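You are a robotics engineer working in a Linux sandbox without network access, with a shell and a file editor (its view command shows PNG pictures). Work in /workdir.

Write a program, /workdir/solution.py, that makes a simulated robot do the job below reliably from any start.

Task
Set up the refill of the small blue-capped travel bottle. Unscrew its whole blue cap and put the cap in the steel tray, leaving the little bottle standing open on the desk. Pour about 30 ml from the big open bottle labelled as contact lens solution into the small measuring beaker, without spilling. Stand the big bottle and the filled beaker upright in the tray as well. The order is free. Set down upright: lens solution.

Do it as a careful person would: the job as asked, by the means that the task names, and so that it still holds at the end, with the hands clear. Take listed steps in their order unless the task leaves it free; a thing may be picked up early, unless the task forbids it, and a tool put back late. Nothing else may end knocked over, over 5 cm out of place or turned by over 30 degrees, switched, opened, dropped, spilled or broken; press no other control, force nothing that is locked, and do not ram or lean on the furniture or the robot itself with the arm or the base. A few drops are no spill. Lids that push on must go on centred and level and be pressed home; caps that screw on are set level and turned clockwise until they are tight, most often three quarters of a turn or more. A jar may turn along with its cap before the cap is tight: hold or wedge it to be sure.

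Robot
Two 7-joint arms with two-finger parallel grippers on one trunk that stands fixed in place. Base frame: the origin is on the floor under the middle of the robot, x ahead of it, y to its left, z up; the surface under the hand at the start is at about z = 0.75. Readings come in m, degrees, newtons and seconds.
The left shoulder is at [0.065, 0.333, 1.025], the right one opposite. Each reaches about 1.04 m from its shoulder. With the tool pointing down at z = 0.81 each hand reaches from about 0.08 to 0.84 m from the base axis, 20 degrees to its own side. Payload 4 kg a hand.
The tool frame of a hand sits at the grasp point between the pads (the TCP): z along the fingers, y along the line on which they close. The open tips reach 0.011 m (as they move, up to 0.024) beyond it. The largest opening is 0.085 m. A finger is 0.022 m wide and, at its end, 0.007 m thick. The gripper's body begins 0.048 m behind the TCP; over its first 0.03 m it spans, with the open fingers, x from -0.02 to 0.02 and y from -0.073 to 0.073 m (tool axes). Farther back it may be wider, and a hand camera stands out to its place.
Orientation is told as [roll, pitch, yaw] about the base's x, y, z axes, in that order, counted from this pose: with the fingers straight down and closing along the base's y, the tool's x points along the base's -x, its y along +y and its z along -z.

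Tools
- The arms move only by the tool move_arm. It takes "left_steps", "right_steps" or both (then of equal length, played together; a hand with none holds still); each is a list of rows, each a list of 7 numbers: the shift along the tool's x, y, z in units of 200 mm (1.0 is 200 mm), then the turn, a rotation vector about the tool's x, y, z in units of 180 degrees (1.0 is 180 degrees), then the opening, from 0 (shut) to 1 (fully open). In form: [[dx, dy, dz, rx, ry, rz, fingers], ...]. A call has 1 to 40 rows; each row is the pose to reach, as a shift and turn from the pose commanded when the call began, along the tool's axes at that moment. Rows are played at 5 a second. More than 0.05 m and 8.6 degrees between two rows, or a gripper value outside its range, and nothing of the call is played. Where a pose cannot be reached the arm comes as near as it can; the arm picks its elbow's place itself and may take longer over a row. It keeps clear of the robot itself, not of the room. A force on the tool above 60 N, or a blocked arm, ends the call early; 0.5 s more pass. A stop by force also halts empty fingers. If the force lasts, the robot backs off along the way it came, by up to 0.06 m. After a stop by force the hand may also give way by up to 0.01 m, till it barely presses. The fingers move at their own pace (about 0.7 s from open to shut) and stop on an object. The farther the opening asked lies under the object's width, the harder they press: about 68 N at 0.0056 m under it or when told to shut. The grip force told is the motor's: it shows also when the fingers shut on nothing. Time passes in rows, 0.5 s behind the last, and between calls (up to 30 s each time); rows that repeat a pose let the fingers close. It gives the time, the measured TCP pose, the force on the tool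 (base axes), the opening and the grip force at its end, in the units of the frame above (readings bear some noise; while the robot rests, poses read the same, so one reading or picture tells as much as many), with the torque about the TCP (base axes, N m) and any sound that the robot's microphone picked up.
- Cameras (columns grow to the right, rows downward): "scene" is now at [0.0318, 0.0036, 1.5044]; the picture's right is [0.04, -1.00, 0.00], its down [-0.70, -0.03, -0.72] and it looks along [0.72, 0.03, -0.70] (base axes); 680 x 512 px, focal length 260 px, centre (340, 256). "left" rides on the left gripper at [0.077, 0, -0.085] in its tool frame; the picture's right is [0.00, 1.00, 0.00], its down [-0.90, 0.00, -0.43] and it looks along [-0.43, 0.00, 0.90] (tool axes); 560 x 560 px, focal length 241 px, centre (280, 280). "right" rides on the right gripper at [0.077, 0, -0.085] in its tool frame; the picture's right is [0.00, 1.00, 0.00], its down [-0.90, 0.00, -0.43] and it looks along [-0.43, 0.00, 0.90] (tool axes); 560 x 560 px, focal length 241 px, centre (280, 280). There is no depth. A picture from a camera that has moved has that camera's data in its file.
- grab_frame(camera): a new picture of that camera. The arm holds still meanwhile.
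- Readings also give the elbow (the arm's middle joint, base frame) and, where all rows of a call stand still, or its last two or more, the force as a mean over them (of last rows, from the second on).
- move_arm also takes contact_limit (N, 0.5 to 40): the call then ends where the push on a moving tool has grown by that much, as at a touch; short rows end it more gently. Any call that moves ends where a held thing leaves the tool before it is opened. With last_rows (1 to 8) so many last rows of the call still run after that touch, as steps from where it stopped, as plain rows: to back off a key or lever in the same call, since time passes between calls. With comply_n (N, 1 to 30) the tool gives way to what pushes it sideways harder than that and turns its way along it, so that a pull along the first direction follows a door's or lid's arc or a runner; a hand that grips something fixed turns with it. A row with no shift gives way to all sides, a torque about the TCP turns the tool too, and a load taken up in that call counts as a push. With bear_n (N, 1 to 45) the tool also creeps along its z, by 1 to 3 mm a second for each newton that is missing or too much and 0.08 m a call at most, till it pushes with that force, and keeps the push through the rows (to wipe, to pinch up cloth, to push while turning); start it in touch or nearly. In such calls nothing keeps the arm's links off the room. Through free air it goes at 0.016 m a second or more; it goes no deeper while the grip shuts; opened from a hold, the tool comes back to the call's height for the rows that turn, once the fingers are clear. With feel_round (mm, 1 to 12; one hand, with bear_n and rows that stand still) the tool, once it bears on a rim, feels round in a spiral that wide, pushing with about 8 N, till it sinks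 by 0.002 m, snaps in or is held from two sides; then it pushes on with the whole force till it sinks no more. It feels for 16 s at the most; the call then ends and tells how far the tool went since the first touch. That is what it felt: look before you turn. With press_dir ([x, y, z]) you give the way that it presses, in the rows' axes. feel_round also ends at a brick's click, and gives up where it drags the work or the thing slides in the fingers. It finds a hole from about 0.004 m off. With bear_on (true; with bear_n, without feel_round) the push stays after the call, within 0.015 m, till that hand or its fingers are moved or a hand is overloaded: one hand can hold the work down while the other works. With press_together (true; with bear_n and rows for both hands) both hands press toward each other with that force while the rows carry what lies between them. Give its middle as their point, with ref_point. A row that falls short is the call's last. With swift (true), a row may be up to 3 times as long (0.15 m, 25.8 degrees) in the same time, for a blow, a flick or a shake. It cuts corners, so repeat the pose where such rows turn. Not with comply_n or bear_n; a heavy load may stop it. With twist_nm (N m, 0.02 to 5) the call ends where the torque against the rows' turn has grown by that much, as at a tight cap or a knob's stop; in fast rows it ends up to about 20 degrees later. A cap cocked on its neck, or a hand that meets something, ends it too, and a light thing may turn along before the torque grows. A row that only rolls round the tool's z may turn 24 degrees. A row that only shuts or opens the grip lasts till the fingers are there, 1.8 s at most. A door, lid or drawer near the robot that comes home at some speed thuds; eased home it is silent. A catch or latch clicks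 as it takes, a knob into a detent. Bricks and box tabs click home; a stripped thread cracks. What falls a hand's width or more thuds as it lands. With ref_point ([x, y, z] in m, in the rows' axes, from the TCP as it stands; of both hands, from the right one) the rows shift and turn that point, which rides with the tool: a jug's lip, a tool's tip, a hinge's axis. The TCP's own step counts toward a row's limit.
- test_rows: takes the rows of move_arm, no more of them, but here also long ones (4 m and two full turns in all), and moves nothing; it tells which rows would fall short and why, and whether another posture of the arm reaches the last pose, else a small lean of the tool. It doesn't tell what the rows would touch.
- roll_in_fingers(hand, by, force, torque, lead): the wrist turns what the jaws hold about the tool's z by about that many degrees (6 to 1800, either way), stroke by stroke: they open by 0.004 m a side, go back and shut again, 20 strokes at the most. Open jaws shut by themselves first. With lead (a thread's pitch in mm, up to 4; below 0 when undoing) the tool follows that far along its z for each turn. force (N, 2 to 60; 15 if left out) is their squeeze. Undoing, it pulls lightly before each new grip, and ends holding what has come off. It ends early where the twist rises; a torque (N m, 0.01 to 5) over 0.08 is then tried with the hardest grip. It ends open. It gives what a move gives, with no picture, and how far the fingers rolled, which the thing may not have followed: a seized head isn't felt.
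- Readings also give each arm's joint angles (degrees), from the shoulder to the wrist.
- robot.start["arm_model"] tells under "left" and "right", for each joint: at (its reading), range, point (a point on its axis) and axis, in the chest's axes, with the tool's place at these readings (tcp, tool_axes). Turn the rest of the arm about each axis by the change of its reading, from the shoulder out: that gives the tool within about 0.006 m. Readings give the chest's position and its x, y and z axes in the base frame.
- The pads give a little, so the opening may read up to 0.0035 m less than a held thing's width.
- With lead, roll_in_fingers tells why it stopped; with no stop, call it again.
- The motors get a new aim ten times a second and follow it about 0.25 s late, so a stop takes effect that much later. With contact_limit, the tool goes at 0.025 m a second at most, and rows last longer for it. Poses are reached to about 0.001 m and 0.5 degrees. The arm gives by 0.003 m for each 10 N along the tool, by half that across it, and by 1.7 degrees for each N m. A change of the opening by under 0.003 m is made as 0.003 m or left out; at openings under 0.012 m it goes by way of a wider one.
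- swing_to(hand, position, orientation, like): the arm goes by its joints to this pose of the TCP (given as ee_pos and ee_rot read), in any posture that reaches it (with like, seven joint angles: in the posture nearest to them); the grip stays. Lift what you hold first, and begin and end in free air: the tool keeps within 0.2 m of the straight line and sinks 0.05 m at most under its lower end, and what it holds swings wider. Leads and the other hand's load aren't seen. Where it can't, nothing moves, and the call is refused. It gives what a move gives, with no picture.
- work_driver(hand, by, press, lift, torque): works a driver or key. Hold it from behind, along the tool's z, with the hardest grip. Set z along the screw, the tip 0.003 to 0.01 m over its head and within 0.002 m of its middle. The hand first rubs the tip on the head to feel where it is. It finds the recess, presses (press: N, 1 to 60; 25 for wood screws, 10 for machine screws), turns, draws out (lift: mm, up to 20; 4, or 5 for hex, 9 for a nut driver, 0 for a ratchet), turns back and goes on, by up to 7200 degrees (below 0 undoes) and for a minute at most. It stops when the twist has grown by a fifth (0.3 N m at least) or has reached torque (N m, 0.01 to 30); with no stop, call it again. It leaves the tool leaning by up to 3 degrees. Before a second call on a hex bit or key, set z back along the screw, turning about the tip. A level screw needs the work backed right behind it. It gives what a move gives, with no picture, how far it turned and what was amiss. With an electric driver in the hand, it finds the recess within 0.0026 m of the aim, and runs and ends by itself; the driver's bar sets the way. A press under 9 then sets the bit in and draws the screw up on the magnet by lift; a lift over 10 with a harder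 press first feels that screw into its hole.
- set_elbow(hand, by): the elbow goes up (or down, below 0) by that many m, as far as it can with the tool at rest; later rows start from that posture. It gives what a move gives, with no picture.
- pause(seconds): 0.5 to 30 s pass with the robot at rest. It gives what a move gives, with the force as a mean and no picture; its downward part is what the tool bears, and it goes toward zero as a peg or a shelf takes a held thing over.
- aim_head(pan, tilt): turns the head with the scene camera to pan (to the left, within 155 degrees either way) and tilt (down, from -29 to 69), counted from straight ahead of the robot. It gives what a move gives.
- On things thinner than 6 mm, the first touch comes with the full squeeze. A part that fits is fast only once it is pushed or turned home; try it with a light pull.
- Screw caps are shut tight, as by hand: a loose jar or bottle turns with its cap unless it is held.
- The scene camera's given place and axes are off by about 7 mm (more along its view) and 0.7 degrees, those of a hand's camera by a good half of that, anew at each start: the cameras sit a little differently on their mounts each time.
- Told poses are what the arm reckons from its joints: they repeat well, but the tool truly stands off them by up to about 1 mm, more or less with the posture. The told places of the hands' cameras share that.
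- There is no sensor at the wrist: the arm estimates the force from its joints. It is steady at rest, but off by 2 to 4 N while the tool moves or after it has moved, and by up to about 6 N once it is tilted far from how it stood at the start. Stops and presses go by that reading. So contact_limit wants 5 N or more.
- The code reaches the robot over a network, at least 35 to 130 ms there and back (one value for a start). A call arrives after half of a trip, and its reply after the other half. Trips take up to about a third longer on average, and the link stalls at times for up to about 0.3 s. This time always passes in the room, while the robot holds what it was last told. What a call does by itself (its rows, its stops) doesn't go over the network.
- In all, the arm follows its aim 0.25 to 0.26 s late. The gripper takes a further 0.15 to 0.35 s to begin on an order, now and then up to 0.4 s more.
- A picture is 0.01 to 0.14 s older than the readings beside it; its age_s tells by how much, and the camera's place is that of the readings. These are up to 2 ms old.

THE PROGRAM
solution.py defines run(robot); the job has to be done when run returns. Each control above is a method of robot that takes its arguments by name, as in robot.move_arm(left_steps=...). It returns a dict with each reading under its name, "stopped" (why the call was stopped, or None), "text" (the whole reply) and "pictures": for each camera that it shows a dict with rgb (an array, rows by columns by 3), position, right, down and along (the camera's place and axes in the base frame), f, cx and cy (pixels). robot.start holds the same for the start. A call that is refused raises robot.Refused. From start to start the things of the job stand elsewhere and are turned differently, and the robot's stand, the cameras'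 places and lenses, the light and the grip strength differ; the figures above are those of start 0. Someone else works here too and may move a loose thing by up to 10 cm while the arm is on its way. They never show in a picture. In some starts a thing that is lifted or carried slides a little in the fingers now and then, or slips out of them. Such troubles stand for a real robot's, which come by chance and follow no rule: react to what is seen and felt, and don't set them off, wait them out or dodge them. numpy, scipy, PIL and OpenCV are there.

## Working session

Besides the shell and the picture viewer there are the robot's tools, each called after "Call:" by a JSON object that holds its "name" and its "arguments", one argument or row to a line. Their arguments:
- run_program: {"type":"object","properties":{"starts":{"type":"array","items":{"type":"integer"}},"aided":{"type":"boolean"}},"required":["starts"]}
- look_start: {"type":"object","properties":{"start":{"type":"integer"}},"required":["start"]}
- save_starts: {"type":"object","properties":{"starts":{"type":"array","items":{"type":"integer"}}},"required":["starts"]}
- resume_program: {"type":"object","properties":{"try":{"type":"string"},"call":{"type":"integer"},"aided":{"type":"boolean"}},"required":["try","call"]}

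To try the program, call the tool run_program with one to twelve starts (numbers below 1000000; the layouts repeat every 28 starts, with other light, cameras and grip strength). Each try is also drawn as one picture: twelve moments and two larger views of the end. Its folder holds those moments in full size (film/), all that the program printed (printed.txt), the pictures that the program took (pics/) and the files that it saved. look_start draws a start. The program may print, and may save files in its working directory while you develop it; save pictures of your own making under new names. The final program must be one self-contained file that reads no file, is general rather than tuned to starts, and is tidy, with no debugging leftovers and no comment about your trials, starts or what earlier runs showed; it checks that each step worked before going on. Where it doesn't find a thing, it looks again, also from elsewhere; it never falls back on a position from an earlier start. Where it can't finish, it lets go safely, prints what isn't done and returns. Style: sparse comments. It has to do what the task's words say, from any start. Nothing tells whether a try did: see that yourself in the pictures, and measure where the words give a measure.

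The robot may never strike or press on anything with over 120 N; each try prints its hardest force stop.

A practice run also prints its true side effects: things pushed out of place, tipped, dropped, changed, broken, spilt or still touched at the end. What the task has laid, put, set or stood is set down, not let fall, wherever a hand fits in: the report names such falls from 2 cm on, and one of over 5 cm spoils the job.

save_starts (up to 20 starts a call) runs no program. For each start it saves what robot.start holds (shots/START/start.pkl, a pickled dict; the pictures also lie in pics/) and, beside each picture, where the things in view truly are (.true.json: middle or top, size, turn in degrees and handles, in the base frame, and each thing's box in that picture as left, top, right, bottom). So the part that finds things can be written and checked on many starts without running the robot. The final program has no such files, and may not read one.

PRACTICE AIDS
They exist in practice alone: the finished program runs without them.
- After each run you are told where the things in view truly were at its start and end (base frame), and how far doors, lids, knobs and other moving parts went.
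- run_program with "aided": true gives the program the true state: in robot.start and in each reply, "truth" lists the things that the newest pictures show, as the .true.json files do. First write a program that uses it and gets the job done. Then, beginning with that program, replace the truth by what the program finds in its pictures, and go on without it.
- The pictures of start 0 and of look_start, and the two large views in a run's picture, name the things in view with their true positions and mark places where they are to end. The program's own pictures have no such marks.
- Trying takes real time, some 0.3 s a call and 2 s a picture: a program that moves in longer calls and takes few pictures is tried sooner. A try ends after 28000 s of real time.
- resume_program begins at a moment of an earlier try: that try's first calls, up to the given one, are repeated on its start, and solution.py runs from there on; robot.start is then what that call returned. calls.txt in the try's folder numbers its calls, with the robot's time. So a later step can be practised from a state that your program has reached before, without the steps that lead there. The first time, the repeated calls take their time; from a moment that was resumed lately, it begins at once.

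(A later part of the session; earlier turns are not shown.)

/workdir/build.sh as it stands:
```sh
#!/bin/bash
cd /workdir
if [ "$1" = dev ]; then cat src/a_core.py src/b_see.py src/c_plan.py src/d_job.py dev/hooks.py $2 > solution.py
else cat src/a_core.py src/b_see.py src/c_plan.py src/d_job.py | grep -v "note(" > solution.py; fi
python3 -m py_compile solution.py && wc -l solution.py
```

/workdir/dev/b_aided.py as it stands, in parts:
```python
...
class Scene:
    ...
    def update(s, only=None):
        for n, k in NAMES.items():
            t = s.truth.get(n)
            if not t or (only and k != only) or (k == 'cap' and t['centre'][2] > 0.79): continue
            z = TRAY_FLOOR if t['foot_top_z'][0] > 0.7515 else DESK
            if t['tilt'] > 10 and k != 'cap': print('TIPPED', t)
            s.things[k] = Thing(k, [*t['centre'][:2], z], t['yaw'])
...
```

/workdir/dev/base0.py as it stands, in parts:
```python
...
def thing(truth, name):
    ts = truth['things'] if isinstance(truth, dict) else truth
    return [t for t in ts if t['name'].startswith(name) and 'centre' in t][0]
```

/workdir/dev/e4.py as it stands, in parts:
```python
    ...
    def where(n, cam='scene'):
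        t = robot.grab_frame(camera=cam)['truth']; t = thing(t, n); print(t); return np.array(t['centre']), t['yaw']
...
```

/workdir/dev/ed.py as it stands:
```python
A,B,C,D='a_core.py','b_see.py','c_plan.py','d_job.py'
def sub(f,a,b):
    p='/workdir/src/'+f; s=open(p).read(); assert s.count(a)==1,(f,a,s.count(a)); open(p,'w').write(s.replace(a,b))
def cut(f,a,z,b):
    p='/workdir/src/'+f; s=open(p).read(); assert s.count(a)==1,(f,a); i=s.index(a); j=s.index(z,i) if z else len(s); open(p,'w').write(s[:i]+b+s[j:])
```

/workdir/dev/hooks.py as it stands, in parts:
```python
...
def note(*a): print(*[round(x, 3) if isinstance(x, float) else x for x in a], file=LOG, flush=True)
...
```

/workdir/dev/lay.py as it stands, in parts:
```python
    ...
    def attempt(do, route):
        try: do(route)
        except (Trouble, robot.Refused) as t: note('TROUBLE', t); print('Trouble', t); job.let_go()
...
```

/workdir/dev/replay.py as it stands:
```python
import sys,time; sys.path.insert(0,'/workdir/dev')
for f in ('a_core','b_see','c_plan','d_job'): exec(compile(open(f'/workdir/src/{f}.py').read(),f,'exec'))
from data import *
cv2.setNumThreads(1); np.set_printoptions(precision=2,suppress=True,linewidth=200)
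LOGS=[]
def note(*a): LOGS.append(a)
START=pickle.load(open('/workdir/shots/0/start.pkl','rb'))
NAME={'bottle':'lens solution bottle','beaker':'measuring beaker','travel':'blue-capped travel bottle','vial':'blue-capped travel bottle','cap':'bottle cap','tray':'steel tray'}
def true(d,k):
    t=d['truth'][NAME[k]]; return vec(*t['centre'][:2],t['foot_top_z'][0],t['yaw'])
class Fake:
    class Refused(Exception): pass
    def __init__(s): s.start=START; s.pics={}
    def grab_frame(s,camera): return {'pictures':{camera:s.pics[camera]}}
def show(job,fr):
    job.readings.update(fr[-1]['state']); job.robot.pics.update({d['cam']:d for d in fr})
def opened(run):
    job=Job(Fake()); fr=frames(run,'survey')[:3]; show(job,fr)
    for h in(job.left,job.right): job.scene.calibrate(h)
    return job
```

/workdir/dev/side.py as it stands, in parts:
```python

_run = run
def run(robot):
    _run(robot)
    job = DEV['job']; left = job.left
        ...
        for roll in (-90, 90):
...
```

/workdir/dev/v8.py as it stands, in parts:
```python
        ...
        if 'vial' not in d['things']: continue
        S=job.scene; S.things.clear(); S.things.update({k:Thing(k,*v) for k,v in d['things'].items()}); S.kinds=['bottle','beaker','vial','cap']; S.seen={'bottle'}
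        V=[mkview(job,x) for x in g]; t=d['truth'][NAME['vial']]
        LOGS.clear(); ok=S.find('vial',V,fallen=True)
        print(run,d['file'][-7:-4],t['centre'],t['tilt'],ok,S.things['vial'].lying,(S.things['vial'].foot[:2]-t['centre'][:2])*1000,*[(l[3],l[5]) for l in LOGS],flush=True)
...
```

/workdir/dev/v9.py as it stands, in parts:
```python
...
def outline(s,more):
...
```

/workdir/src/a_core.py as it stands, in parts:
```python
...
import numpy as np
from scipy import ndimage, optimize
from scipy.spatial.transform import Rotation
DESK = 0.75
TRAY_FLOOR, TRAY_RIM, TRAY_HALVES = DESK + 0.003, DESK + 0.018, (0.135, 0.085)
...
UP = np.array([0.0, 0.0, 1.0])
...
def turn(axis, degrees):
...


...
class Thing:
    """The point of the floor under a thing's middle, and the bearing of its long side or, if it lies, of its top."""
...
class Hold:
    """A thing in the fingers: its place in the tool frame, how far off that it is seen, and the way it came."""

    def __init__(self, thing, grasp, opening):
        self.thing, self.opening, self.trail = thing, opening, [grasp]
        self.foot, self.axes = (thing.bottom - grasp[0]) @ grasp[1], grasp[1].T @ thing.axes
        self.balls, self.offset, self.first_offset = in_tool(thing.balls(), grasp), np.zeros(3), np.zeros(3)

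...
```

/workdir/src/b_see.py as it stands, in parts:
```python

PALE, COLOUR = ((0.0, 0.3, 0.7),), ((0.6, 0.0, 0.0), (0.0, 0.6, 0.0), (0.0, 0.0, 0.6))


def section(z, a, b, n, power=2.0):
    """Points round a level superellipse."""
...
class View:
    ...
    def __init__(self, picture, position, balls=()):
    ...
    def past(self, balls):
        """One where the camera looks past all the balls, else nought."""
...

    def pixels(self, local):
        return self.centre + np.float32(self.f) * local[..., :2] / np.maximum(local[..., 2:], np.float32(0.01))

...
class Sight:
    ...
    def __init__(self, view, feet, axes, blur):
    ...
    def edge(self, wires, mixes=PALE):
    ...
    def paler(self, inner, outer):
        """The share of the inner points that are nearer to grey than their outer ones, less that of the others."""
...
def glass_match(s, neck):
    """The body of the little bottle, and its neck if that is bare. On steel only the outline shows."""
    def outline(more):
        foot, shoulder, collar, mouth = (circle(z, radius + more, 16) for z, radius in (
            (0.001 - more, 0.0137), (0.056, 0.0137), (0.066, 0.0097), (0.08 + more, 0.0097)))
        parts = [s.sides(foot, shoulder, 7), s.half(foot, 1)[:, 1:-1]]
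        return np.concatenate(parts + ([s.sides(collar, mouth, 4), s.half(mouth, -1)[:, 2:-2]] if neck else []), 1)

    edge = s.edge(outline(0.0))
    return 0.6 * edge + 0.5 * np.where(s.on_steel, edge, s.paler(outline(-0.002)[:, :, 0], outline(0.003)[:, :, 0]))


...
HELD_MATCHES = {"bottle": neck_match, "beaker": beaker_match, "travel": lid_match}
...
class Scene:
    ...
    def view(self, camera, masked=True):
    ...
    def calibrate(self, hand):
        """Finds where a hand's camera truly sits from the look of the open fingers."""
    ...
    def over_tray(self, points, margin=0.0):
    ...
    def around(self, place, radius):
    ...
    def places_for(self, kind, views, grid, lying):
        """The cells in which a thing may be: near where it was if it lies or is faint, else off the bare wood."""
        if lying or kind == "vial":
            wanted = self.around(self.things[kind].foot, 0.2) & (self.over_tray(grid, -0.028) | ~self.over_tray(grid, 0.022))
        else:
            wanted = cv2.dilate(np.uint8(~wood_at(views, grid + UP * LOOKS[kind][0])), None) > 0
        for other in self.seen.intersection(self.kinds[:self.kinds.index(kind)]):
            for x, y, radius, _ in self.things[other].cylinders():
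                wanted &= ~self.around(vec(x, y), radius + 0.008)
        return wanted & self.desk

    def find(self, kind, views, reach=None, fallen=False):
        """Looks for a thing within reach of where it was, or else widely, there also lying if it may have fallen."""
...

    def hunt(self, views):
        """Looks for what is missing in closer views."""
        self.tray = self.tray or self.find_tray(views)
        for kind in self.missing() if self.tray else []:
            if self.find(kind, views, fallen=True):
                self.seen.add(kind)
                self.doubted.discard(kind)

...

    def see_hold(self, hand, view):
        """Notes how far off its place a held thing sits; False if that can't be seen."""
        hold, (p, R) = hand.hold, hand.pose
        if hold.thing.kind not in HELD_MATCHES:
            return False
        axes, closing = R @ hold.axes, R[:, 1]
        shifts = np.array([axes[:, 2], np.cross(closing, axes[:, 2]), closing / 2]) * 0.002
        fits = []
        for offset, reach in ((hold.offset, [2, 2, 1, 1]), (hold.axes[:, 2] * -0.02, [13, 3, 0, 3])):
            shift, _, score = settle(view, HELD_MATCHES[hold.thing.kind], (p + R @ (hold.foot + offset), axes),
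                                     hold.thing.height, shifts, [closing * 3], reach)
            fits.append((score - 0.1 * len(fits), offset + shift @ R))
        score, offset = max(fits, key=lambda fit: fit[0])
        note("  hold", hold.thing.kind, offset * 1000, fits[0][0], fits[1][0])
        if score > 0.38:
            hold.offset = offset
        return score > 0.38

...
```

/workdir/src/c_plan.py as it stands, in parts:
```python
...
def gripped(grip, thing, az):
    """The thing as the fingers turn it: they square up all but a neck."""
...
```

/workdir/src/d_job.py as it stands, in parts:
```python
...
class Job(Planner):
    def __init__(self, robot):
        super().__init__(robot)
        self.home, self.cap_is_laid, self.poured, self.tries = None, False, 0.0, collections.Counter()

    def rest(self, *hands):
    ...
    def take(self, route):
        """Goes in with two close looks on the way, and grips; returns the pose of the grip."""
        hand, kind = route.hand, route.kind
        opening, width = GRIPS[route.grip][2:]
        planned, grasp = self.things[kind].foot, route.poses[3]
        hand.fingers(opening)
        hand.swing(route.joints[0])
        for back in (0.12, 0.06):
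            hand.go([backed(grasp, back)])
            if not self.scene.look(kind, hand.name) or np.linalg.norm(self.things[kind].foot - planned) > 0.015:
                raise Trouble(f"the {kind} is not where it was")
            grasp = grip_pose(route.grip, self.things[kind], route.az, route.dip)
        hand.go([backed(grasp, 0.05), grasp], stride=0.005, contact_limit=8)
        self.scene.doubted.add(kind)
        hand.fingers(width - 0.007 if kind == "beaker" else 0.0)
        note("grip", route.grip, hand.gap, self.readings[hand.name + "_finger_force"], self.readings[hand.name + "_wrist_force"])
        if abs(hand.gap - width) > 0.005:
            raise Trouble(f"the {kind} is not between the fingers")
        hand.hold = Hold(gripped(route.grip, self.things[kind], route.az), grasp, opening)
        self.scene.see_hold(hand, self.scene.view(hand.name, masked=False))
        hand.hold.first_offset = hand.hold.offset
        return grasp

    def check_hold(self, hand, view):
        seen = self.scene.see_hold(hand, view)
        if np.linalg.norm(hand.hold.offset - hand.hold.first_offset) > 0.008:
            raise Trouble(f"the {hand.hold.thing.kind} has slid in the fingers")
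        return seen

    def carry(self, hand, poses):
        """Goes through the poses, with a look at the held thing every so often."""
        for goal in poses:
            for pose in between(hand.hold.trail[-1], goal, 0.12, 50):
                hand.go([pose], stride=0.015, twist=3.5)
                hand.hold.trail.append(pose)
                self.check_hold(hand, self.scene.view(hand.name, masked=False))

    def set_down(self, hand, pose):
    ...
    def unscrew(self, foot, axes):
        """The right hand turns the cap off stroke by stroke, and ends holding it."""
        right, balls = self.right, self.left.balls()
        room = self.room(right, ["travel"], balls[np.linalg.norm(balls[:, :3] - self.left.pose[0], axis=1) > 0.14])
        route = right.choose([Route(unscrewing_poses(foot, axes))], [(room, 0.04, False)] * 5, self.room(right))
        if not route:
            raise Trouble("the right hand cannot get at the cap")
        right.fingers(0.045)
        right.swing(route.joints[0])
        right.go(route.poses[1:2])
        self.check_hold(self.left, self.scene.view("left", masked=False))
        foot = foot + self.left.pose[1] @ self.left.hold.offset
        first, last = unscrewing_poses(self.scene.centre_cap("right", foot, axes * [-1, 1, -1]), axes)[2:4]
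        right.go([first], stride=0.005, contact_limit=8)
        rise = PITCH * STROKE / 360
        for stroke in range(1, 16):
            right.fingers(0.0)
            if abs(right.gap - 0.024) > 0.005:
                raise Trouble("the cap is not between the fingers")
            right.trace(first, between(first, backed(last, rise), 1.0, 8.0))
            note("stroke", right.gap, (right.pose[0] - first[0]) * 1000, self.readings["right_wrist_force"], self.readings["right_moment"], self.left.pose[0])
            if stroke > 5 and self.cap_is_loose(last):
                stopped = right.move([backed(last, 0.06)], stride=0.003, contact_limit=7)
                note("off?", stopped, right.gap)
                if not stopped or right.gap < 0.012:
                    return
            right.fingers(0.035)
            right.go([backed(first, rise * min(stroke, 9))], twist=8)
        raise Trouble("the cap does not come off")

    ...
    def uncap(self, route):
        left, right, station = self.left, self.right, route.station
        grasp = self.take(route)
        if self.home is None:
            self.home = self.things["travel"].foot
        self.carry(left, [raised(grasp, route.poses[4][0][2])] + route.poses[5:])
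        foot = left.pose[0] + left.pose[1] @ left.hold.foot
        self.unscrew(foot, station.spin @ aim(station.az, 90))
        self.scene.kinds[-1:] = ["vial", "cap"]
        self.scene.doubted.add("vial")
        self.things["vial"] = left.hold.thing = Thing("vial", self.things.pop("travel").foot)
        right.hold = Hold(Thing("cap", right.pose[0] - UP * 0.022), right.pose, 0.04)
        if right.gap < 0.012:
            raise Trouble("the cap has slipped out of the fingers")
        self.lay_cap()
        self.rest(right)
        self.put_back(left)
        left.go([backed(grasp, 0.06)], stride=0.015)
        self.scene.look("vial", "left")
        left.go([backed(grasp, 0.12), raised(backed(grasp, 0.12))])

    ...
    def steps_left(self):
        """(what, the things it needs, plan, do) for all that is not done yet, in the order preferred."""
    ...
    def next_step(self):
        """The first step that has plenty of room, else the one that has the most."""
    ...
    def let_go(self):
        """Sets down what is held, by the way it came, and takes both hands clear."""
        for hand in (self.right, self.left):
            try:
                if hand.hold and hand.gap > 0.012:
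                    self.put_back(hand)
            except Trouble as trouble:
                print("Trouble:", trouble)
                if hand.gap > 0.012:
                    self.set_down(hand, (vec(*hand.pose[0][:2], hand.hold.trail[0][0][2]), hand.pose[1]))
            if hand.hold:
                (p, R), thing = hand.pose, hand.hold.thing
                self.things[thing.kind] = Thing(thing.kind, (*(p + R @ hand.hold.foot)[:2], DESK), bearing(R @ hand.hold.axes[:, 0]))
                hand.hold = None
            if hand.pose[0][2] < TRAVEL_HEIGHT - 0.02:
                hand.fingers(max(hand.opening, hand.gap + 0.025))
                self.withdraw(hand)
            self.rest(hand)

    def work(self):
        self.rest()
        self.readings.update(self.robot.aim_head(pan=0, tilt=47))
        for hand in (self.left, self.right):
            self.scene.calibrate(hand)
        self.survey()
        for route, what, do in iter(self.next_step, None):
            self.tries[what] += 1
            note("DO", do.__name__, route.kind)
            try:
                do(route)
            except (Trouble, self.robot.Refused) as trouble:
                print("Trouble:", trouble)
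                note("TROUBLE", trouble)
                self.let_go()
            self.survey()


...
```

```bash
cd /workdir/dev; python3 - <<'E'
from ed import *
sub(B,"""            wanted = self.around(self.things[kind].foot, 0.2) & (self.over_tray(grid, -0.028) | ~self.over_tray(grid, 0.022))
""","""            wanted = self.around(self.things[kind].foot, 0.2)
""")
sub(B,"""PALE, COLOUR = ((0.0, 0.3, 0.7),), ((0.6, 0.0, 0.0), (0.0, 0.6, 0.0), (0.0, 0.0, 0.6))
""","""# Mixes of red, green and blue in which edges are looked for.
PALE = ((0.0, 0.3, 0.7),)
COLOUR, FAINT = (((gain, 0.0, 0.0), (0.0, gain, 0.0), (0.0, 0.0, gain)) for gain in (0.6, 1.4))
""")
sub(B,"""    edge = s.edge(outline(0.0))
    return 0.6 * edge + 0.5 * np.where(s.on_steel, edge, s.paler(outline(-0.002)[:, :, 0], outline(0.003)[:, :, 0]))
""","""    on_wood = 0.6 * s.edge(outline(0.0)) + 0.5 * s.paler(outline(-0.002)[:, :, 0], outline(0.003)[:, :, 0])
    return np.where(s.on_steel, 1.1 * s.edge(outline(0.0), FAINT), on_wood) if s.on_steel.any() else on_wood
""")
sub(B,"""    def pixels(self, local):
        return self.centre""","""    def without(self, balls):
        blanked = copy.copy(self)
        blanked.free, blanked.maps = self.free * self.past(balls), {}
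        return blanked

    def pixels(self, local):
        return self.centre""")
sub(B,"""            if self.find(kind, views, fallen=True):
""","""            if self.find(kind, self.blanked(views) if kind == "vial" else views, fallen=True):
""")
sub(B,"""    def hunt(self, views):""","""    def blanked(self, views):
        \"\"\"The views without the tray's rim and the things seen, whose edges outshine those of clear plastic.\"\"\"
        rim = section(0.012, *np.add(TRAY_HALVES, -0.003), 120, 14.0) @ turn(UP, self.tray[1]).T + (*self.tray[0], DESK)
        balls = [(*point, 0.012) for point in rim] + [ball for kind in self.seen for ball in self.things[kind].balls()]
        return [view.without(balls) for view in views]

    def hunt(self, views):""")
E
sed -i "s/S.seen={'bottle'}/S.seen={'bottle','cap'}/; s/ok=S.find('vial',V,fallen=True)/ok=S.find('vial',S.blanked(V),fallen=True)/" v8.py
(python3 v8.py 017_start61 017_start56 > /tmp/a.txt &  python3 v8.py 017_start63 017_start57 017_start58 > /tmp/b.txt; wait); cat /tmp/a.txt /tmp/b.txt
```

```text
017_start61 073 [0.648, 0.06, 0.764] 90 True True [2.12 0.09] (False, array([0.7 , 0.68, 0.45, 0.71])) (True, array([1.16, 1.14, 0.97, 1.  ]))
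017_start61 106 [0.464, -0.064, 0.768] 90 True True [ 3.54 -0.29] (False, array([0.12, 0.54, 0.64, 0.52])) (True, array([0.6 , 0.69, 0.77, 0.7 ]))
017_start61 116 [0.464, -0.064, 0.768] 90 True True [ 2.76 -0.61] (False, array([0.24, 0.59, 0.59, 0.54])) (True, array([0.71, 0.65, 0.78, 0.73]))
017_start61 133 [0.464, -0.064, 0.768] 90 False True [0. 0.] (False, array([0.  , 0.  , 0.07, 0.5 ])) (True, array([0.  , 0.  , 0.18, 0.78]))
017_start61 137 [0.464, -0.064, 0.768] 90 True True [ 2.48 -0.12] (False, array([0.22, 0.57, 0.59, 0.57])) (True, array([0.71, 0.59, 0.79, 0.78]))
017_start61 156 [0.464, -0.064, 0.768] 90 False True [0. 0.] (False, array([0.22, 0.  , 0.  , 0.55])) (True, array([0.26, 0.  , 0.  , 0.79]))
   look 097 [-0.04 12.88] [  7.75 -13.75   0.  ] 0.7032086253166199
   look 107 [0. 0.] [6.5  0.25 0.  ] 0.7606648206710815
017_start56 070 [0.743, 0.169, 0.764] 90 True True [1.29 0.52] (False, array([0.47, 0.25, 0.31, 0.44])) (True, array([1.11, 1.13, 1.03, 0.96]))
017_start56 101 [0.699, 0.104, 0.764] 91 True True [ 2.39 -0.03] (False, array([0.86, 0.28, 0.67, 0.22])) (True, array([1.2 , 1.13, 1.1 , 1.05]))
017_start56 132 [0.685, 0.11, 0.79] 0 True False [2.43 1.66] (False, array([0.93, 1.08, 1.01, 0.86])) (True, array([0.7 , 0.65, 0.62, 0.66]))
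017_start63 075 [0.48, 0.102, 0.768] 90 True True [2.26 3.15] (False, array([0.53, 0.48, 0.54, 0.51])) (True, array([0.68, 0.79, 0.54, 0.52]))
017_start63 085 [0.48, 0.102, 0.768] 90 True True [2.53 2.76] (False, array([0.57, 0.5 , 0.63, 0.61])) (True, array([0.66, 0.8 , 0.76, 0.54]))
017_start63 098 [0.418, 0.023, 0.768] 90 True True [227.7  169.41] (False, array([0.48, 0.54, 0.56, 0.6 ])) (True, array([0.48, 0.64, 0.63, 0.74]))
017_start63 115 [0.418, 0.023, 0.768] 90 True True [248.55  93.81] (False, array([0.58, 0.49, 0.62, 0.78])) (True, array([0.62, 0.74, 0.76, 0.81]))
   look 066 [-1.02  0.23] [ 0.75 -2.25  0.  ] 0.9429894089698792
   look 076 [0. 0.] [ 1.   -1.25  0.  ] 0.9441666007041931
   look 086 [66.97 15.5 ] [-8.25  1.5   0.  ] 0.5371851921081543
   look 089 [97.08 55.58] [-9.25 -0.5   0.  ] 0.4639950692653656
   look 099 [128.84  94.09] [-13.75 -15.25   0.  ] 0.46707144379615784
   look 100 [128.84  94.09] [-3.25 -1.75  0.  ] 0.27360883355140686
   look 108 [128.84  94.09] [-3.75  6.    0.  ] 0.44620493054389954
   look 126 [130.94 -67.03] [-18.75 -18.75   0.  ] 0.0
017_start57 070 [0.775, 0.11, 0.764] 90 True True [-0.83  0.39] (False, array([0.64, 0.65, 0.53, 0.65])) (True, array([1.17, 1.13, 0.98, 0.96]))
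017_start57 081 [0.866, 0.046, 0.764] 90 True True [-0.39  0.69] (False, array([0.61, 0.69, 0.52, 0.65])) (True, array([1.06, 0.98, 0.9 , 0.75]))
017_start58 073 [0.637, 0.092, 0.764] 90 True True [ 1.46 -1.69] (False, array([0.5 , 0.49, 0.26, 0.62])) (True, array([1.1 , 1.09, 0.99, 1.14]))
```

```bash
cd /workdir; for s in 28 31 33 35 42 46 48 50; do echo "== $s"; awk '/DO /{on=($3=="bottle" && $2=="put")} on && /hold|grip|down|TROUBLE/' runs/015_start$s/log.txt | sed -E 's/\[[0-9]+ . [0-9]+s\] //g' | cut -c1-110; done
```

```text
== 28
grip neck 0.025 63.5 [-0.6, -0.1, 4.2]
  hold bottle [-2.   -0.    4.25] 0.865 0.765
  hold bottle [-2.  -0.   4.5] 0.834 0.735
  hold bottle [-1.5    0.125  3.75 ] 0.743 0.649
  hold bottle [-1.75 -0.    4.5 ] 0.824 0.728
down stopped in row 7 (right hand): the force on the tool changed by as muc [0.    0.    0.004] [0.0, 1.4, -1.
== 31
grip neck 0.024 56.9 [0.8, 0.7, 4.8]
  hold bottle [-1.    -0.125  3.75 ] 0.786 0.686
  hold bottle [-0.75  -0.125  3.5  ] 0.8 0.702
  hold bottle [-0.5   -0.125  3.5  ] 0.767 0.678
  hold bottle [-0.75 -0.25  3.25] 0.666 0.572
  hold bottle [-0.75  -0.125  3.5  ] 0.69 0.582
down stopped in row 6 (right hand): the force on the tool changed by as muc [-0.     0.     0.004] [1.2, 0.6, 
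== 33
grip neck 0.024 61.0 [-0.1, 3.6, 2.3]
  hold bottle [-1.357  0.375 -1.133] 0.514 0.414
  hold bottle [-1.375  0.    -0.78 ] 0.51 0.407
  hold bottle [-3.159  0.    -0.52 ] 0.497 0.382
  hold bottle [ 0.354 -0.375  3.382] 0.465 0.323
  hold bottle [-2.602  0.    -1.021] 0.438 0.339
down stopped in row 8 (left hand): the force on the tool changed by as much [ 0.001 -0.     0.002] [0.9, 0.3, 
== 35
grip neck 0.025 55.5 [-1.2, -1.1, 5.0]
  hold bottle [-2.471  0.25   6.326] 0.893 0.721
  hold bottle [-5.262 -0.25   9.978] 0.825 0.725
  hold bottle [-4.585  0.125  9.383] 0.66 0.594
  hold bottle [-3.213  0.75   7.162] 0.587 0.54
down stopped in row 5 (right hand): the force on the tool changed by as muc [0.    0.001 0.006] [-1.7, 0.1, 0.
== 42
grip neck 0.025 60.0 [1.3, 0.6, 1.1]
  hold bottle [-2.676 -0.125  0.391] 0.521 0.481
  hold bottle [-2.137 -0.125  0.242] 0.529 0.478
  hold bottle [-2.862  0.     0.558] 0.477 0.377
  hold bottle [-3.029 -0.125  0.372] 0.454 0.354
  hold bottle [-0.316  0.    -0.725] 0.405 0.209
down stopped in row 7 (right hand): the force on the tool changed by as muc [0.    0.001 0.002] [-0.2, 1.0, -1
== 46
grip neck 0.025 56.7 [-2.4, 0.1, 3.1]
  hold bottle [-2.941 -0.375  6.122] 0.709 0.605
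  hold bottle [-6.624 -0.5    8.242] 0.628 0.583
  hold bottle [-7.711 -0.375  9.037] 0.577 0.43
  hold bottle [-8.108 -0.375  9.673] 0.412 0.303
down stopped in row 6 (left hand): the force on the tool changed by as much [-0.     0.     0.005] [-0.7, -0.2
== 48
grip neck 0.025 53.1 [-1.8, 1.0, 5.6]
  hold bottle [-0.941  0.125  5.442] 0.755 0.655
  hold bottle [-0.022  0.125  4.912] 0.658 0.564
  hold bottle [0.284 0.125 4.735] 0.56 0.464
  hold bottle [-1.359  0.25   5.071] 0.645 0.553
down stopped in row 5 (left hand): the force on the tool changed by as much [ 0.001 -0.001  0.008] [-1.1, 0.1,
== 50
grip neck 0.025 59.0 [-1.8, -0.6, 5.2]
  hold bottle [-2.729  0.125  6.254] 0.653 0.565
  hold bottle [-3.259  0.375  7.102] 0.659 0.559
  hold bottle [-3.126  0.125  6.89 ] 0.642 0.542
  hold bottle [-3.365  0.125  5.857] 0.624 0.466
  hold bottle [-7.26   0.25  10.203] 0.504 0.342
  hold bottle [-7.922  0.5   11.263] 0.365 0.286
down stopped in row 5 (right hand): the force on the tool changed by as muc [-0.     0.     0.006] [-0.4, 1.5,
```

```bash
cd /workdir/dev; python3 - <<'E'
from ed import *
sub(A,"from scipy import ndimage, optimize","from scipy import ndimage")
sub(A,"""    def __init__(self, thing, grasp, opening):
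        self.thing, self.opening, self.trail = thing, opening, [grasp]""","""    def __init__(self, thing, grasp, opening, watched=False):
        self.thing, self.opening, self.watched, self.trail = thing, opening, watched, [grasp]""")
sub(B,"""        hold, (p, R) = hand.hold, hand.pose
        if hold.thing.kind not in HELD_MATCHES:
            return False
        axes, closing""","""        hold, (p, R) = hand.hold, hand.pose
        axes, closing""")
sub(B,"""    def see_hold(self, hand, view):
        \"\"\"Notes how far off its place a held thing sits; False if that can't be seen.\"\"\"
        hold, (p, R) = hand.hold, hand.pose
""","""    def see_hold(self, hand, view=None):
        \"\"\"Notes how far off its place a held thing sits; False if that can't be seen.\"\"\"
        if not hand.hold.watched:
            return False
        hold, (p, R), view = hand.hold, hand.pose, view or self.view(hand.name, masked=False)
""")
sub(D,"""        hand.hold = Hold(gripped(route.grip, self.things[kind], route.az), grasp, opening)
        self.scene.see_hold(hand, self.scene.view(hand.name, masked=False))
""","""        watched = kind in HELD_MATCHES and route.grip != "neck"
        hand.hold = Hold(gripped(route.grip, self.things[kind], route.az), grasp, opening, watched)
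        self.scene.see_hold(hand)
""")
sub(D,"def check_hold(self, hand, view):","def check_hold(self, hand, view=None):")
sub(D,"""                self.check_hold(hand, self.scene.view(hand.name, masked=False))
""","""                self.check_hold(hand)
""")
sub(D,"""                self.scene.see_hold(hand, self.scene.view(hand.name, masked=False))
            hold.trail.pop()""","""                self.scene.see_hold(hand)
            hold.trail.pop()""")
sub(D,"""self.check_hold(self.left, self.scene.view("left", masked=False))""","""self.check_hold(self.left)""")
sub(D,"""        self.things["vial"] = left.hold.thing = Thing("vial", self.things.pop("travel").foot)
""","""        self.things["vial"] = left.hold.thing = Thing("vial", self.things.pop("travel").foot)
        left.hold.watched = False
""")
sub(D,"""            except Trouble as trouble:
                print("Trouble:", trouble)
                if hand.gap > 0.012:""","""            except self.troubles as trouble:
                print("Trouble:", trouble)
                if hand.gap > 0.012:""")
sub(D,"""        self.home, self.cap_is_laid, self.poured, self.tries = None, False, 0.0, collections.Counter()
""","""        self.home, self.cap_is_laid, self.poured = None, False, 0.0
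        self.tries, self.troubles = collections.Counter(), (Trouble, robot.Refused)
""")
cut(D,"    def work(self):",None,'''    def attempt(self, do, *arguments):
        try:
            do(*arguments)
            return True
        except self.troubles as trouble:
            print("Trouble:", trouble)
            note("TROUBLE", trouble)
            self.let_go()
            return False

    def work(self):
        self.rest()
        self.readings.update(self.robot.aim_head(pan=0, tilt=47))
        for hand in (self.left, self.right):
            self.scene.calibrate(hand)
        while any(self.attempt(self.survey) for _ in range(3)):
            step = self.next_step()
            if not step:
                break
            route, what, do = step
            self.tries[what] += 1
            note("DO", do.__name__, route.kind)
            self.attempt(do, route)


def run(robot):
    job = Job(robot)
    try:
        job.work()
    except job.troubles as trouble:
        print("Stopped:", trouble)
    for what, *_ in job.steps_left():
        print("Not done:", what)
    print(f"The beaker holds about {job.poured:.0f} ml.")
''')
E
cd ..; ./build.sh dev dev/side.py
```

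```text
1604 solution.py
```

Call:
{"name": "run_program", "arguments": {
  "starts": [46,48,3,7,66,67,79,88],
  "aided": true
}}

```text
start 46: the program ran to its end; ended at 589 s after 320 calls; force stops 0; side effects: none; picture: runs/018_start46/film.png
truly, at the start (base frame, m): blue-capped travel bottle middle [0.798, 0.11, 0.79], turned -85.0 degrees; steel tray top [0.447, 0.0, 0.753], turned -92.0 degrees; lens solution bottle middle [0.705, -0.106, 0.856], turned 118.0 degrees; measuring beaker middle [0.716, 0.32, 0.781], turned 85.0 degrees; steel tray middle [0.447, 0.0, 0.759], turned -90.0 degrees
truly, at the end (base frame, m): blue-capped travel bottle middle [0.798, 0.112, 0.79], turned -111.0 degrees; steel tray top [0.447, 0.0, 0.753], turned -92.0 degrees; lens solution bottle middle [0.481, -0.077, 0.86], turned 91.0 degrees; measuring beaker middle [0.431, 0.075, 0.785], turned 25.0 degrees; steel tray middle [0.447, 0.0, 0.759], turned -90.0 degrees; blue flip lid middle [0.417, -0.09, 0.776], turned to -0.0 degrees (shut 0.0, open 150.0); bottle cap middle [0.417, -0.09, 0.764], turned -84.0 degrees
truly, parts that move: blue flip lid turns from 0 (shut) to 150 (open) degrees: -0 at the start, -0 to -0 on the way, -0 at the end; pump head slides from 0 (shut) to 13 (open) mm: -0 at the start, -0 to -0 on the way, -0 at the end; pink flip lid turns from 0 (shut) to 150 (open) degrees: -0 at the start, -0 to -0 on the way, -0 at the end
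Trouble: the left hand did not get there (stopped in row 1 (left hand): the held thing left the tool; the commanded pose is now the measured one)
Trouble: the bottle has slid in the fingers
Trouble: the bottle has slid in the fingers
The beaker holds about 29 ml.

start 48: the program ran to its end; ended at 445 s after 237 calls; force stops 0; side effects: none; picture: runs/018_start48/film.png
truly, at the start (base frame, m): blue-capped travel bottle middle [0.879, 0.228, 0.79], turned -80.0 degrees; steel tray top [0.52, 0.132, 0.753], turned -92.0 degrees; lens solution bottle middle [0.658, 0.165, 0.856], turned 119.0 degrees; measuring beaker middle [0.807, 0.121, 0.781], turned 163.0 degrees; steel tray middle [0.52, 0.132, 0.759], turned -90.0 degrees
truly, at the end (base frame, m): blue-capped travel bottle middle [0.88, 0.228, 0.79], turned -81.0 degrees; steel tray top [0.52, 0.132, 0.753], turned -92.0 degrees; lens solution bottle middle [0.548, 0.054, 0.86], turned 87.0 degrees; measuring beaker middle [0.501, 0.207, 0.785], turned 134.0 degrees; blue flip lid middle [0.486, 0.122, 0.776], turned to -0.0 degrees (shut 0.0, open 150.0); bottle cap middle [0.486, 0.122, 0.764], turned -147.0 degrees; steel tray middle [0.52, 0.132, 0.759], turned -90.0 degrees; funnel middle [0.7, 0.529, 0.781], turned -50.0 degrees
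truly, parts that move: blue flip lid turns from 0 (shut) to 150 (open) degrees: -0 at the start, -0 to -0 on the way, -0 at the end; pump head slides from 0 (shut) to 13 (open) mm: -0 at the start, -0 to -0 on the way, -0 at the end; pink flip lid turns from 0 (shut) to 150 (open) degrees: -0 at the start, -0 to -0 on the way, -0 at the end
The beaker holds about 29 ml.

start 3: the program ran to its end; ended at 459 s after 235 calls; force stops 0; side effects: none; picture: runs/018_start3/film.png
truly, at the start (base frame, m): blue-capped travel bottle middle [0.879, 0.148, 0.79], turned -80.0 degrees; steel tray top [0.52, 0.052, 0.753], turned -92.0 degrees; lens solution bottle middle [0.632, -0.23, 0.856], turned 43.0 degrees; measuring beaker middle [0.812, 0.03, 0.781], turned 61.0 degrees; steel tray middle [0.52, 0.052, 0.759], turned -90.0 degrees
truly, at the end (base frame, m): blue-capped travel bottle middle [0.88, 0.147, 0.79], turned -81.0 degrees; steel tray top [0.52, 0.052, 0.753], turned -92.0 degrees; lens solution bottle middle [0.541, -0.023, 0.86], turned 91.0 degrees; measuring beaker middle [0.499, 0.13, 0.785], turned 31.0 degrees; steel tray middle [0.52, 0.052, 0.759], turned -90.0 degrees; blue flip lid middle [0.48, -0.03, 0.776], turned to -0.0 degrees (shut 0.0, open 150.0); bottle cap middle [0.48, -0.03, 0.764], turned -88.0 degrees
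truly, parts that move: blue flip lid turns from 0 (shut) to 150 (open) degrees: -0 at the start, -0 to 0.5 on the way, -0 at the end; pump head slides from 0 (shut) to 13 (open) mm: -0 at the start, -0 to -0 on the way, -0 at the end; pink flip lid turns from 0 (shut) to 150 (open) degrees: -0 at the start, -0 to -0 on the way, -0 at the end
The beaker holds about 31 ml.

start 7: the program ran to its end; ended at 613 s after 326 calls; force stops 0; side effects: none; picture: runs/018_start7/film.png
truly, at the start (base frame, m): blue-capped travel bottle middle [0.829, 0.128, 0.79], turned -80.0 degrees; steel tray top [0.47, 0.033, 0.753], turned -92.0 degrees; lens solution bottle middle [0.692, -0.119, 0.856], turned -71.0 degrees; measuring beaker middle [0.632, 0.179, 0.781], turned -32.0 degrees; steel tray middle [0.47, 0.033, 0.759], turned -90.0 degrees; funnel middle [0.65, 0.479, 0.781], turned -50.0 degrees
truly, at the end (base frame, m): blue-capped travel bottle middle [0.831, 0.129, 0.79], turned -83.0 degrees; steel tray top [0.47, 0.033, 0.753], turned -92.0 degrees; lens solution bottle middle [0.491, -0.023, 0.86], turned -90.0 degrees; measuring beaker middle [0.448, 0.112, 0.785], turned -31.0 degrees; steel tray middle [0.47, 0.033, 0.759], turned -90.0 degrees; blue flip lid middle [0.428, -0.051, 0.776], turned to -0.0 degrees (shut 0.0, open 150.0); bottle cap middle [0.428, -0.05, 0.764], turned 10.0 degrees
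truly, parts that move: blue flip lid turns from 0 (shut) to 150 (open) degrees: -0 at the start, -0 to -0 on the way, -0 at the end; pump head slides from 0 (shut) to 13 (open) mm: -0 at the start, -0 to -0 on the way, -0 at the end
Trouble: the bottle has slid in the fingers
Trouble: the bottle has slid in the fingers
The beaker holds about 34 ml.

start 66: the program ran to its end; ended at 454 s after 236 calls; force stops 0; side effects: none; picture: runs/018_start66/film.png
truly, at the start (base frame, m): blue-capped travel bottle middle [0.929, 0.004, 0.79], turned -80.0 degrees; steel tray top [0.57, -0.092, 0.753], turned -92.0 degrees; lens solution bottle middle [0.914, -0.236, 0.856], turned 1.0 degrees; measuring beaker middle [0.538, 0.153, 0.781], turned 142.0 degrees; steel tray middle [0.57, -0.092, 0.759], turned -90.0 degrees
truly, at the end (base frame, m): blue-capped travel bottle middle [0.928, 0.004, 0.79], turned -80.0 degrees; steel tray top [0.57, -0.092, 0.753], turned -92.0 degrees; lens solution bottle middle [0.593, -0.154, 0.86], turned 91.0 degrees; measuring beaker middle [0.542, -0.016, 0.785], turned 142.0 degrees; blue flip lid middle [0.612, -0.041, 0.776], turned to -0.0 degrees (shut 0.0, open 150.0); bottle cap middle [0.612, -0.041, 0.764], turned 13.0 degrees; steel tray middle [0.57, -0.092, 0.759], turned -90.0 degrees
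truly, parts that move: blue flip lid turns from 0 (shut) to 150 (open) degrees: -0 at the start, -0 to 1.4 on the way, -0 at the end; pump head slides from 0 (shut) to 13 (open) mm: -0 at the start, -0 to -0 on the way, -0 at the end
The beaker holds about 32 ml.

start 67: the program ran to its end; ended at 490 s after 262 calls; force stops 0; side effects: none; picture: runs/018_start67/film.png
truly, at the start (base frame, m): blue-capped travel bottle middle [0.879, -0.081, 0.79], turned -80.0 degrees; steel tray top [0.52, -0.177, 0.753], turned -92.0 degrees; lens solution bottle middle [0.82, -0.021, 0.856], turned 102.0 degrees; measuring beaker middle [0.792, -0.24, 0.781], turned -50.0 degrees; steel tray middle [0.52, -0.177, 0.759], turned -90.0 degrees
truly, at the end (base frame, m): blue-capped travel bottle middle [0.878, -0.08, 0.79], turned -79.0 degrees; steel tray top [0.52, -0.177, 0.753], turned -92.0 degrees; lens solution bottle middle [0.543, -0.242, 0.86], turned 87.0 degrees; measuring beaker middle [0.503, -0.107, 0.785], turned -82.0 degrees; blue flip lid middle [0.481, -0.188, 0.776], turned to -0.0 degrees (shut 0.0, open 150.0); bottle cap middle [0.481, -0.188, 0.764], turned -77.0 degrees; steel tray middle [0.52, -0.177, 0.759], turned -90.0 degrees; pump head middle [0.784, -0.133, 0.764], slid to -0.0 (shut 0.0, open 0.013); screw pump middle [0.745, -0.261, 0.767], turned -18.0 degrees
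truly, parts that move: blue flip lid turns from 0 (shut) to 150 (open) degrees: -0 at the start, -0 to 2.8 on the way, -0 at the end; pump head slides from 0 (shut) to 13 (open) mm: -0 at the start, -0 to -0 on the way, -0 at the end
Trouble: the left hand did not get there (stopped in row 3 (left hand): the held thing left the tool; the commanded pose is now the measured one)
The beaker holds about 32 ml.

start 79: the program ran to its end; ended at 473 s after 237 calls; force stops 0; side effects: none; picture: runs/018_start79/film.png
truly, at the start (base frame, m): blue-capped travel bottle middle [0.867, 0.095, 0.79], turned -80.0 degrees; steel tray top [0.508, 0.0, 0.753], turned -92.0 degrees; lens solution bottle middle [0.836, -0.163, 0.856], turned -126.0 degrees; measuring beaker middle [0.856, 0.028, 0.781], turned -174.0 degrees; steel tray middle [0.508, 0.0, 0.759], turned -90.0 degrees
truly, at the end (base frame, m): blue-capped travel bottle middle [0.865, 0.098, 0.79], turned -80.0 degrees; steel tray top [0.508, 0.0, 0.753], turned -92.0 degrees; lens solution bottle middle [0.537, -0.081, 0.86], turned -86.0 degrees; measuring beaker middle [0.492, 0.074, 0.785], turned -173.0 degrees; steel tray middle [0.508, 0.0, 0.759], turned -90.0 degrees; blue flip lid middle [0.472, -0.094, 0.776], turned to -0.0 degrees (shut 0.0, open 150.0); bottle cap middle [0.471, -0.094, 0.764], turned 89.0 degrees
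truly, parts that move: blue flip lid turns from 0 (shut) to 150 (open) degrees: -0 at the start, -0 to 0.4 on the way, -0 at the end; pump head slides from 0 (shut) to 13 (open) mm: -0 at the start, -0 to -0 on the way, -0 at the end
The beaker holds about 30 ml.

start 88: the program ran to its end; ended at 452 s after 235 calls; force stops 0; side effects: none; picture: runs/018_start88/film.png
truly, at the start (base frame, m): blue-capped travel bottle middle [0.929, 0.175, 0.79], turned -80.0 degrees; steel tray top [0.57, 0.079, 0.753], turned -92.0 degrees; lens solution bottle middle [0.671, 0.259, 0.856], turned 172.0 degrees; measuring beaker middle [0.843, 0.194, 0.781], turned 97.0 degrees; steel tray middle [0.57, 0.079, 0.759], turned -90.0 degrees; funnel middle [0.75, 0.529, 0.781], turned -50.0 degrees
truly, at the end (base frame, m): blue-capped travel bottle middle [0.927, 0.176, 0.79], turned -60.0 degrees; steel tray top [0.57, 0.079, 0.753], turned -92.0 degrees; lens solution bottle middle [0.596, -0.005, 0.86], turned 90.0 degrees; measuring beaker middle [0.548, 0.154, 0.785], turned 67.0 degrees; steel tray middle [0.57, 0.079, 0.759], turned -90.0 degrees; blue flip lid middle [0.532, -0.01, 0.776], turned to -0.0 degrees (shut 0.0, open 150.0); bottle cap middle [0.532, -0.01, 0.764], turned -85.0 degrees
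truly, parts that move: blue flip lid turns from 0 (shut) to 150 (open) degrees: -0 at the start, -0 to -0 on the way, -0 at the end; pump head slides from 0 (shut) to 13 (open) mm: -0 at the start, -0 to -0 on the way, -0 at the end
The beaker holds about 30 ml.
```

```bash
cd /workdir; for s in 46 48 3 7 66 67 79 88; do echo "== $s"; grep -E "DOSE|TROUBLE|^DO " runs/018_start$s/log.txt | sed -E 's/\[[0-9]+ . [0-9]+s\] //g' | cut -c1-60 | sed 's/DOSE //' | tr '\n' ';'; echo; done; cat dev/g4.py; cd dev; python3 g4.py 018_start{46,48,3,7,66,67,79,88}
```

```text
== 46
DO put bottle;TROUBLE the left hand did not get there (stopped in row 1 (l;DO put bottle;DO put beaker;DO uncap travel;DO pour bottle;TROUBLE the bottle has slid in the fingers;DO pour bottle;TROUBLE the bottle has slid in the fingers;DO pour bottle;82.70 -> 0.0;84.40 -> 0.0;86.10 -> 0.0;87.80 -> 0.0;89.50 -> 0.0;91.20 -> 0.0;92.90 -> 8.2;93.49 -> 16.6;94.02 -> 28.9;
== 48
DO put bottle;DO put beaker;DO uncap travel;DO pour bottle;82.70 -> 0.0;84.40 -> 0.0;86.10 -> 0.0;87.80 -> 0.0;89.50 -> 0.0;91.20 -> 0.0;92.90 -> 0.0;94.60 -> 11.9;94.94 -> 23.2;95.01 -> 29.5;
== 3
DO uncap travel;DO put bottle;DO put beaker;DO pour bottle;82.70 -> 0.0;84.40 -> 0.0;86.10 -> 0.0;87.80 -> 0.0;89.50 -> 0.0;91.20 -> 0.0;92.90 -> 0.0;94.60 -> 3.5;95.69 -> 12.9;96.22 -> 22.6;96.38 -> 30.6;
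== 7
DO uncap travel;DO put bottle;DO put beaker;DO pour bottle;TROUBLE the bottle has slid in the fingers;DO pour bottle;TROUBLE the bottle has slid in the fingers;DO pour bottle;82.70 -> 0.0;84.40 -> 0.0;86.10 -> 0.0;87.80 -> 0.0;89.50 -> 0.0;91.20 -> 0.0;92.90 -> 16.6;93.03 -> 27.8;92.35 -> 33.5;DO put bottle;
== 66
DO uncap travel;DO put bottle;DO put beaker;DO pour bottle;82.70 -> 0.0;84.40 -> 0.0;86.10 -> 0.0;87.80 -> 0.0;89.50 -> 0.0;91.20 -> 0.0;92.90 -> 7.7;93.53 -> 16.1;94.06 -> 26.6;93.64 -> 27.2;94.36 -> 31.8;
== 67
DO put bottle;TROUBLE the left hand did not get there (stopped in row 3 (l;DO put bottle;DO uncap travel;DO put beaker;DO pour bottle;82.70 -> 0.0;84.40 -> 0.0;86.10 -> 0.0;87.80 -> 0.0;89.50 -> 0.0;91.20 -> 0.0;92.90 -> 10.8;93.31 -> 17.6;93.86 -> 25.5;93.59 -> 32.4;
== 79
DO uncap travel;DO put beaker;DO put bottle;DO pour bottle;82.70 -> 0.0;84.40 -> 0.0;86.10 -> 0.0;87.80 -> 0.0;89.50 -> 3.0;90.68 -> 2.5;92.38 -> 19.7;92.43 -> 30.1;
== 88
DO put bottle;DO put beaker;DO uncap travel;DO pour bottle;82.70 -> 0.0;84.40 -> 0.0;86.10 -> 0.0;87.80 -> 0.0;89.50 -> 0.0;91.20 -> 0.0;92.90 -> 0.0;94.60 -> 0.0;96.30 -> 20.9;96.11 -> 30.1;
from replay import *
ims=[];lab=[]
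for r in sys.argv[1:]:
    d=load(sorted(glob.glob(f'/workdir/runs/{r}/d[0-9]*.pkl'))[-1])
    job=Job(Fake()); show(job,[d]); job.scene.mounts=d['mounts']
    v=job.scene.view('left',masked=False)
    foot=d['things']['beaker'][0].copy(); foot[2]=0.754
    m=lambda s: s.edge(s.sides(circle(0.004, 0.0205), circle(0.058, 0.0248), 8))+0.5*s.edge(s.half(circle(0.0,0.0203),1))+0.5*s.edge(s.half(circle(0.062,0.025),1))
    sh,_,sc=settle(v,m,(foot,np.eye(3)),0,np.eye(3)*0.001,[],[4,4,3]); foot=foot+sh; print(r,sh*1000,sc,d['truth']['measuring beaker']['centre'],foot*1000)
    H=np.arange(0.066,-0.004,-0.0001); A=np.radians(bearing(v.position-foot)+np.linspace(-80,80,450))
    rad=0.0203+0.0047*H[:,None]/0.062
    W=foot+np.dstack([rad*np.cos(A),rad*np.sin(A),H[:,None]+0*A])
    im=v.sample(v.rgb,W); g=im.mean(2); med=np.median(g); im=np.clip((im-med)*(2.5)+170,0,255)*(g>med-35)[...,None]+im*(g<=med-35)[...,None]
    im=np.uint8(im).copy()
    for h in range(0,65,5): y=int((66-h)*10); cv2.line(im,(0,y),(18,y),(255,0,0),1); cv2.line(im,(215,y),(235,y),(255,0,0),1); cv2.putText(im,str(h),(20,y+4),0,0.4,(255,0,0))
    ims.append(im); lab.append(r+' '+open(f'/workdir/runs/{r}/printed.txt').read().split('holds')[-1].strip())
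sheet(ims,4,'/workdir/v/a.png',lab)
018_start46 [0.62 0.12 1.  ] 2.3448288440704346 [0.431, 0.075, 0.785] [431.71  75.8  755.  ]
018_start48 [-0.5   1.63  1.  ] 2.2969231605529785 [0.501, 0.207, 0.785] [501.02 208.73 755.  ]
018_start3 [-0.25  0.12  0.62] 2.5019352436065674 [0.499, 0.13, 0.785] [499.17 130.34 754.62]
018_start7 [0.5  0.25 1.88] 2.3285322189331055 [0.448, 0.112, 0.785] [448.54 112.5  755.88]
018_start66 [4.38 3.12 1.75] 2.395935535430908 [0.542, -0.016, 0.785] [541.55 -14.13 755.75]
018_start67 [1.13 1.88 1.  ] 2.2371020317077637 [0.503, -0.107, 0.785] [ 502.89 -104.74  755.  ]
018_start79 [1.25 0.38 1.63] 2.378519058227539 [0.492, 0.074, 0.785] [492.9   75.84 755.62]
018_start88 [-0.5   0.25  0.62] 2.3767309188842773 [0.548, 0.154, 0.785] [547.52 154.19 754.62]
```

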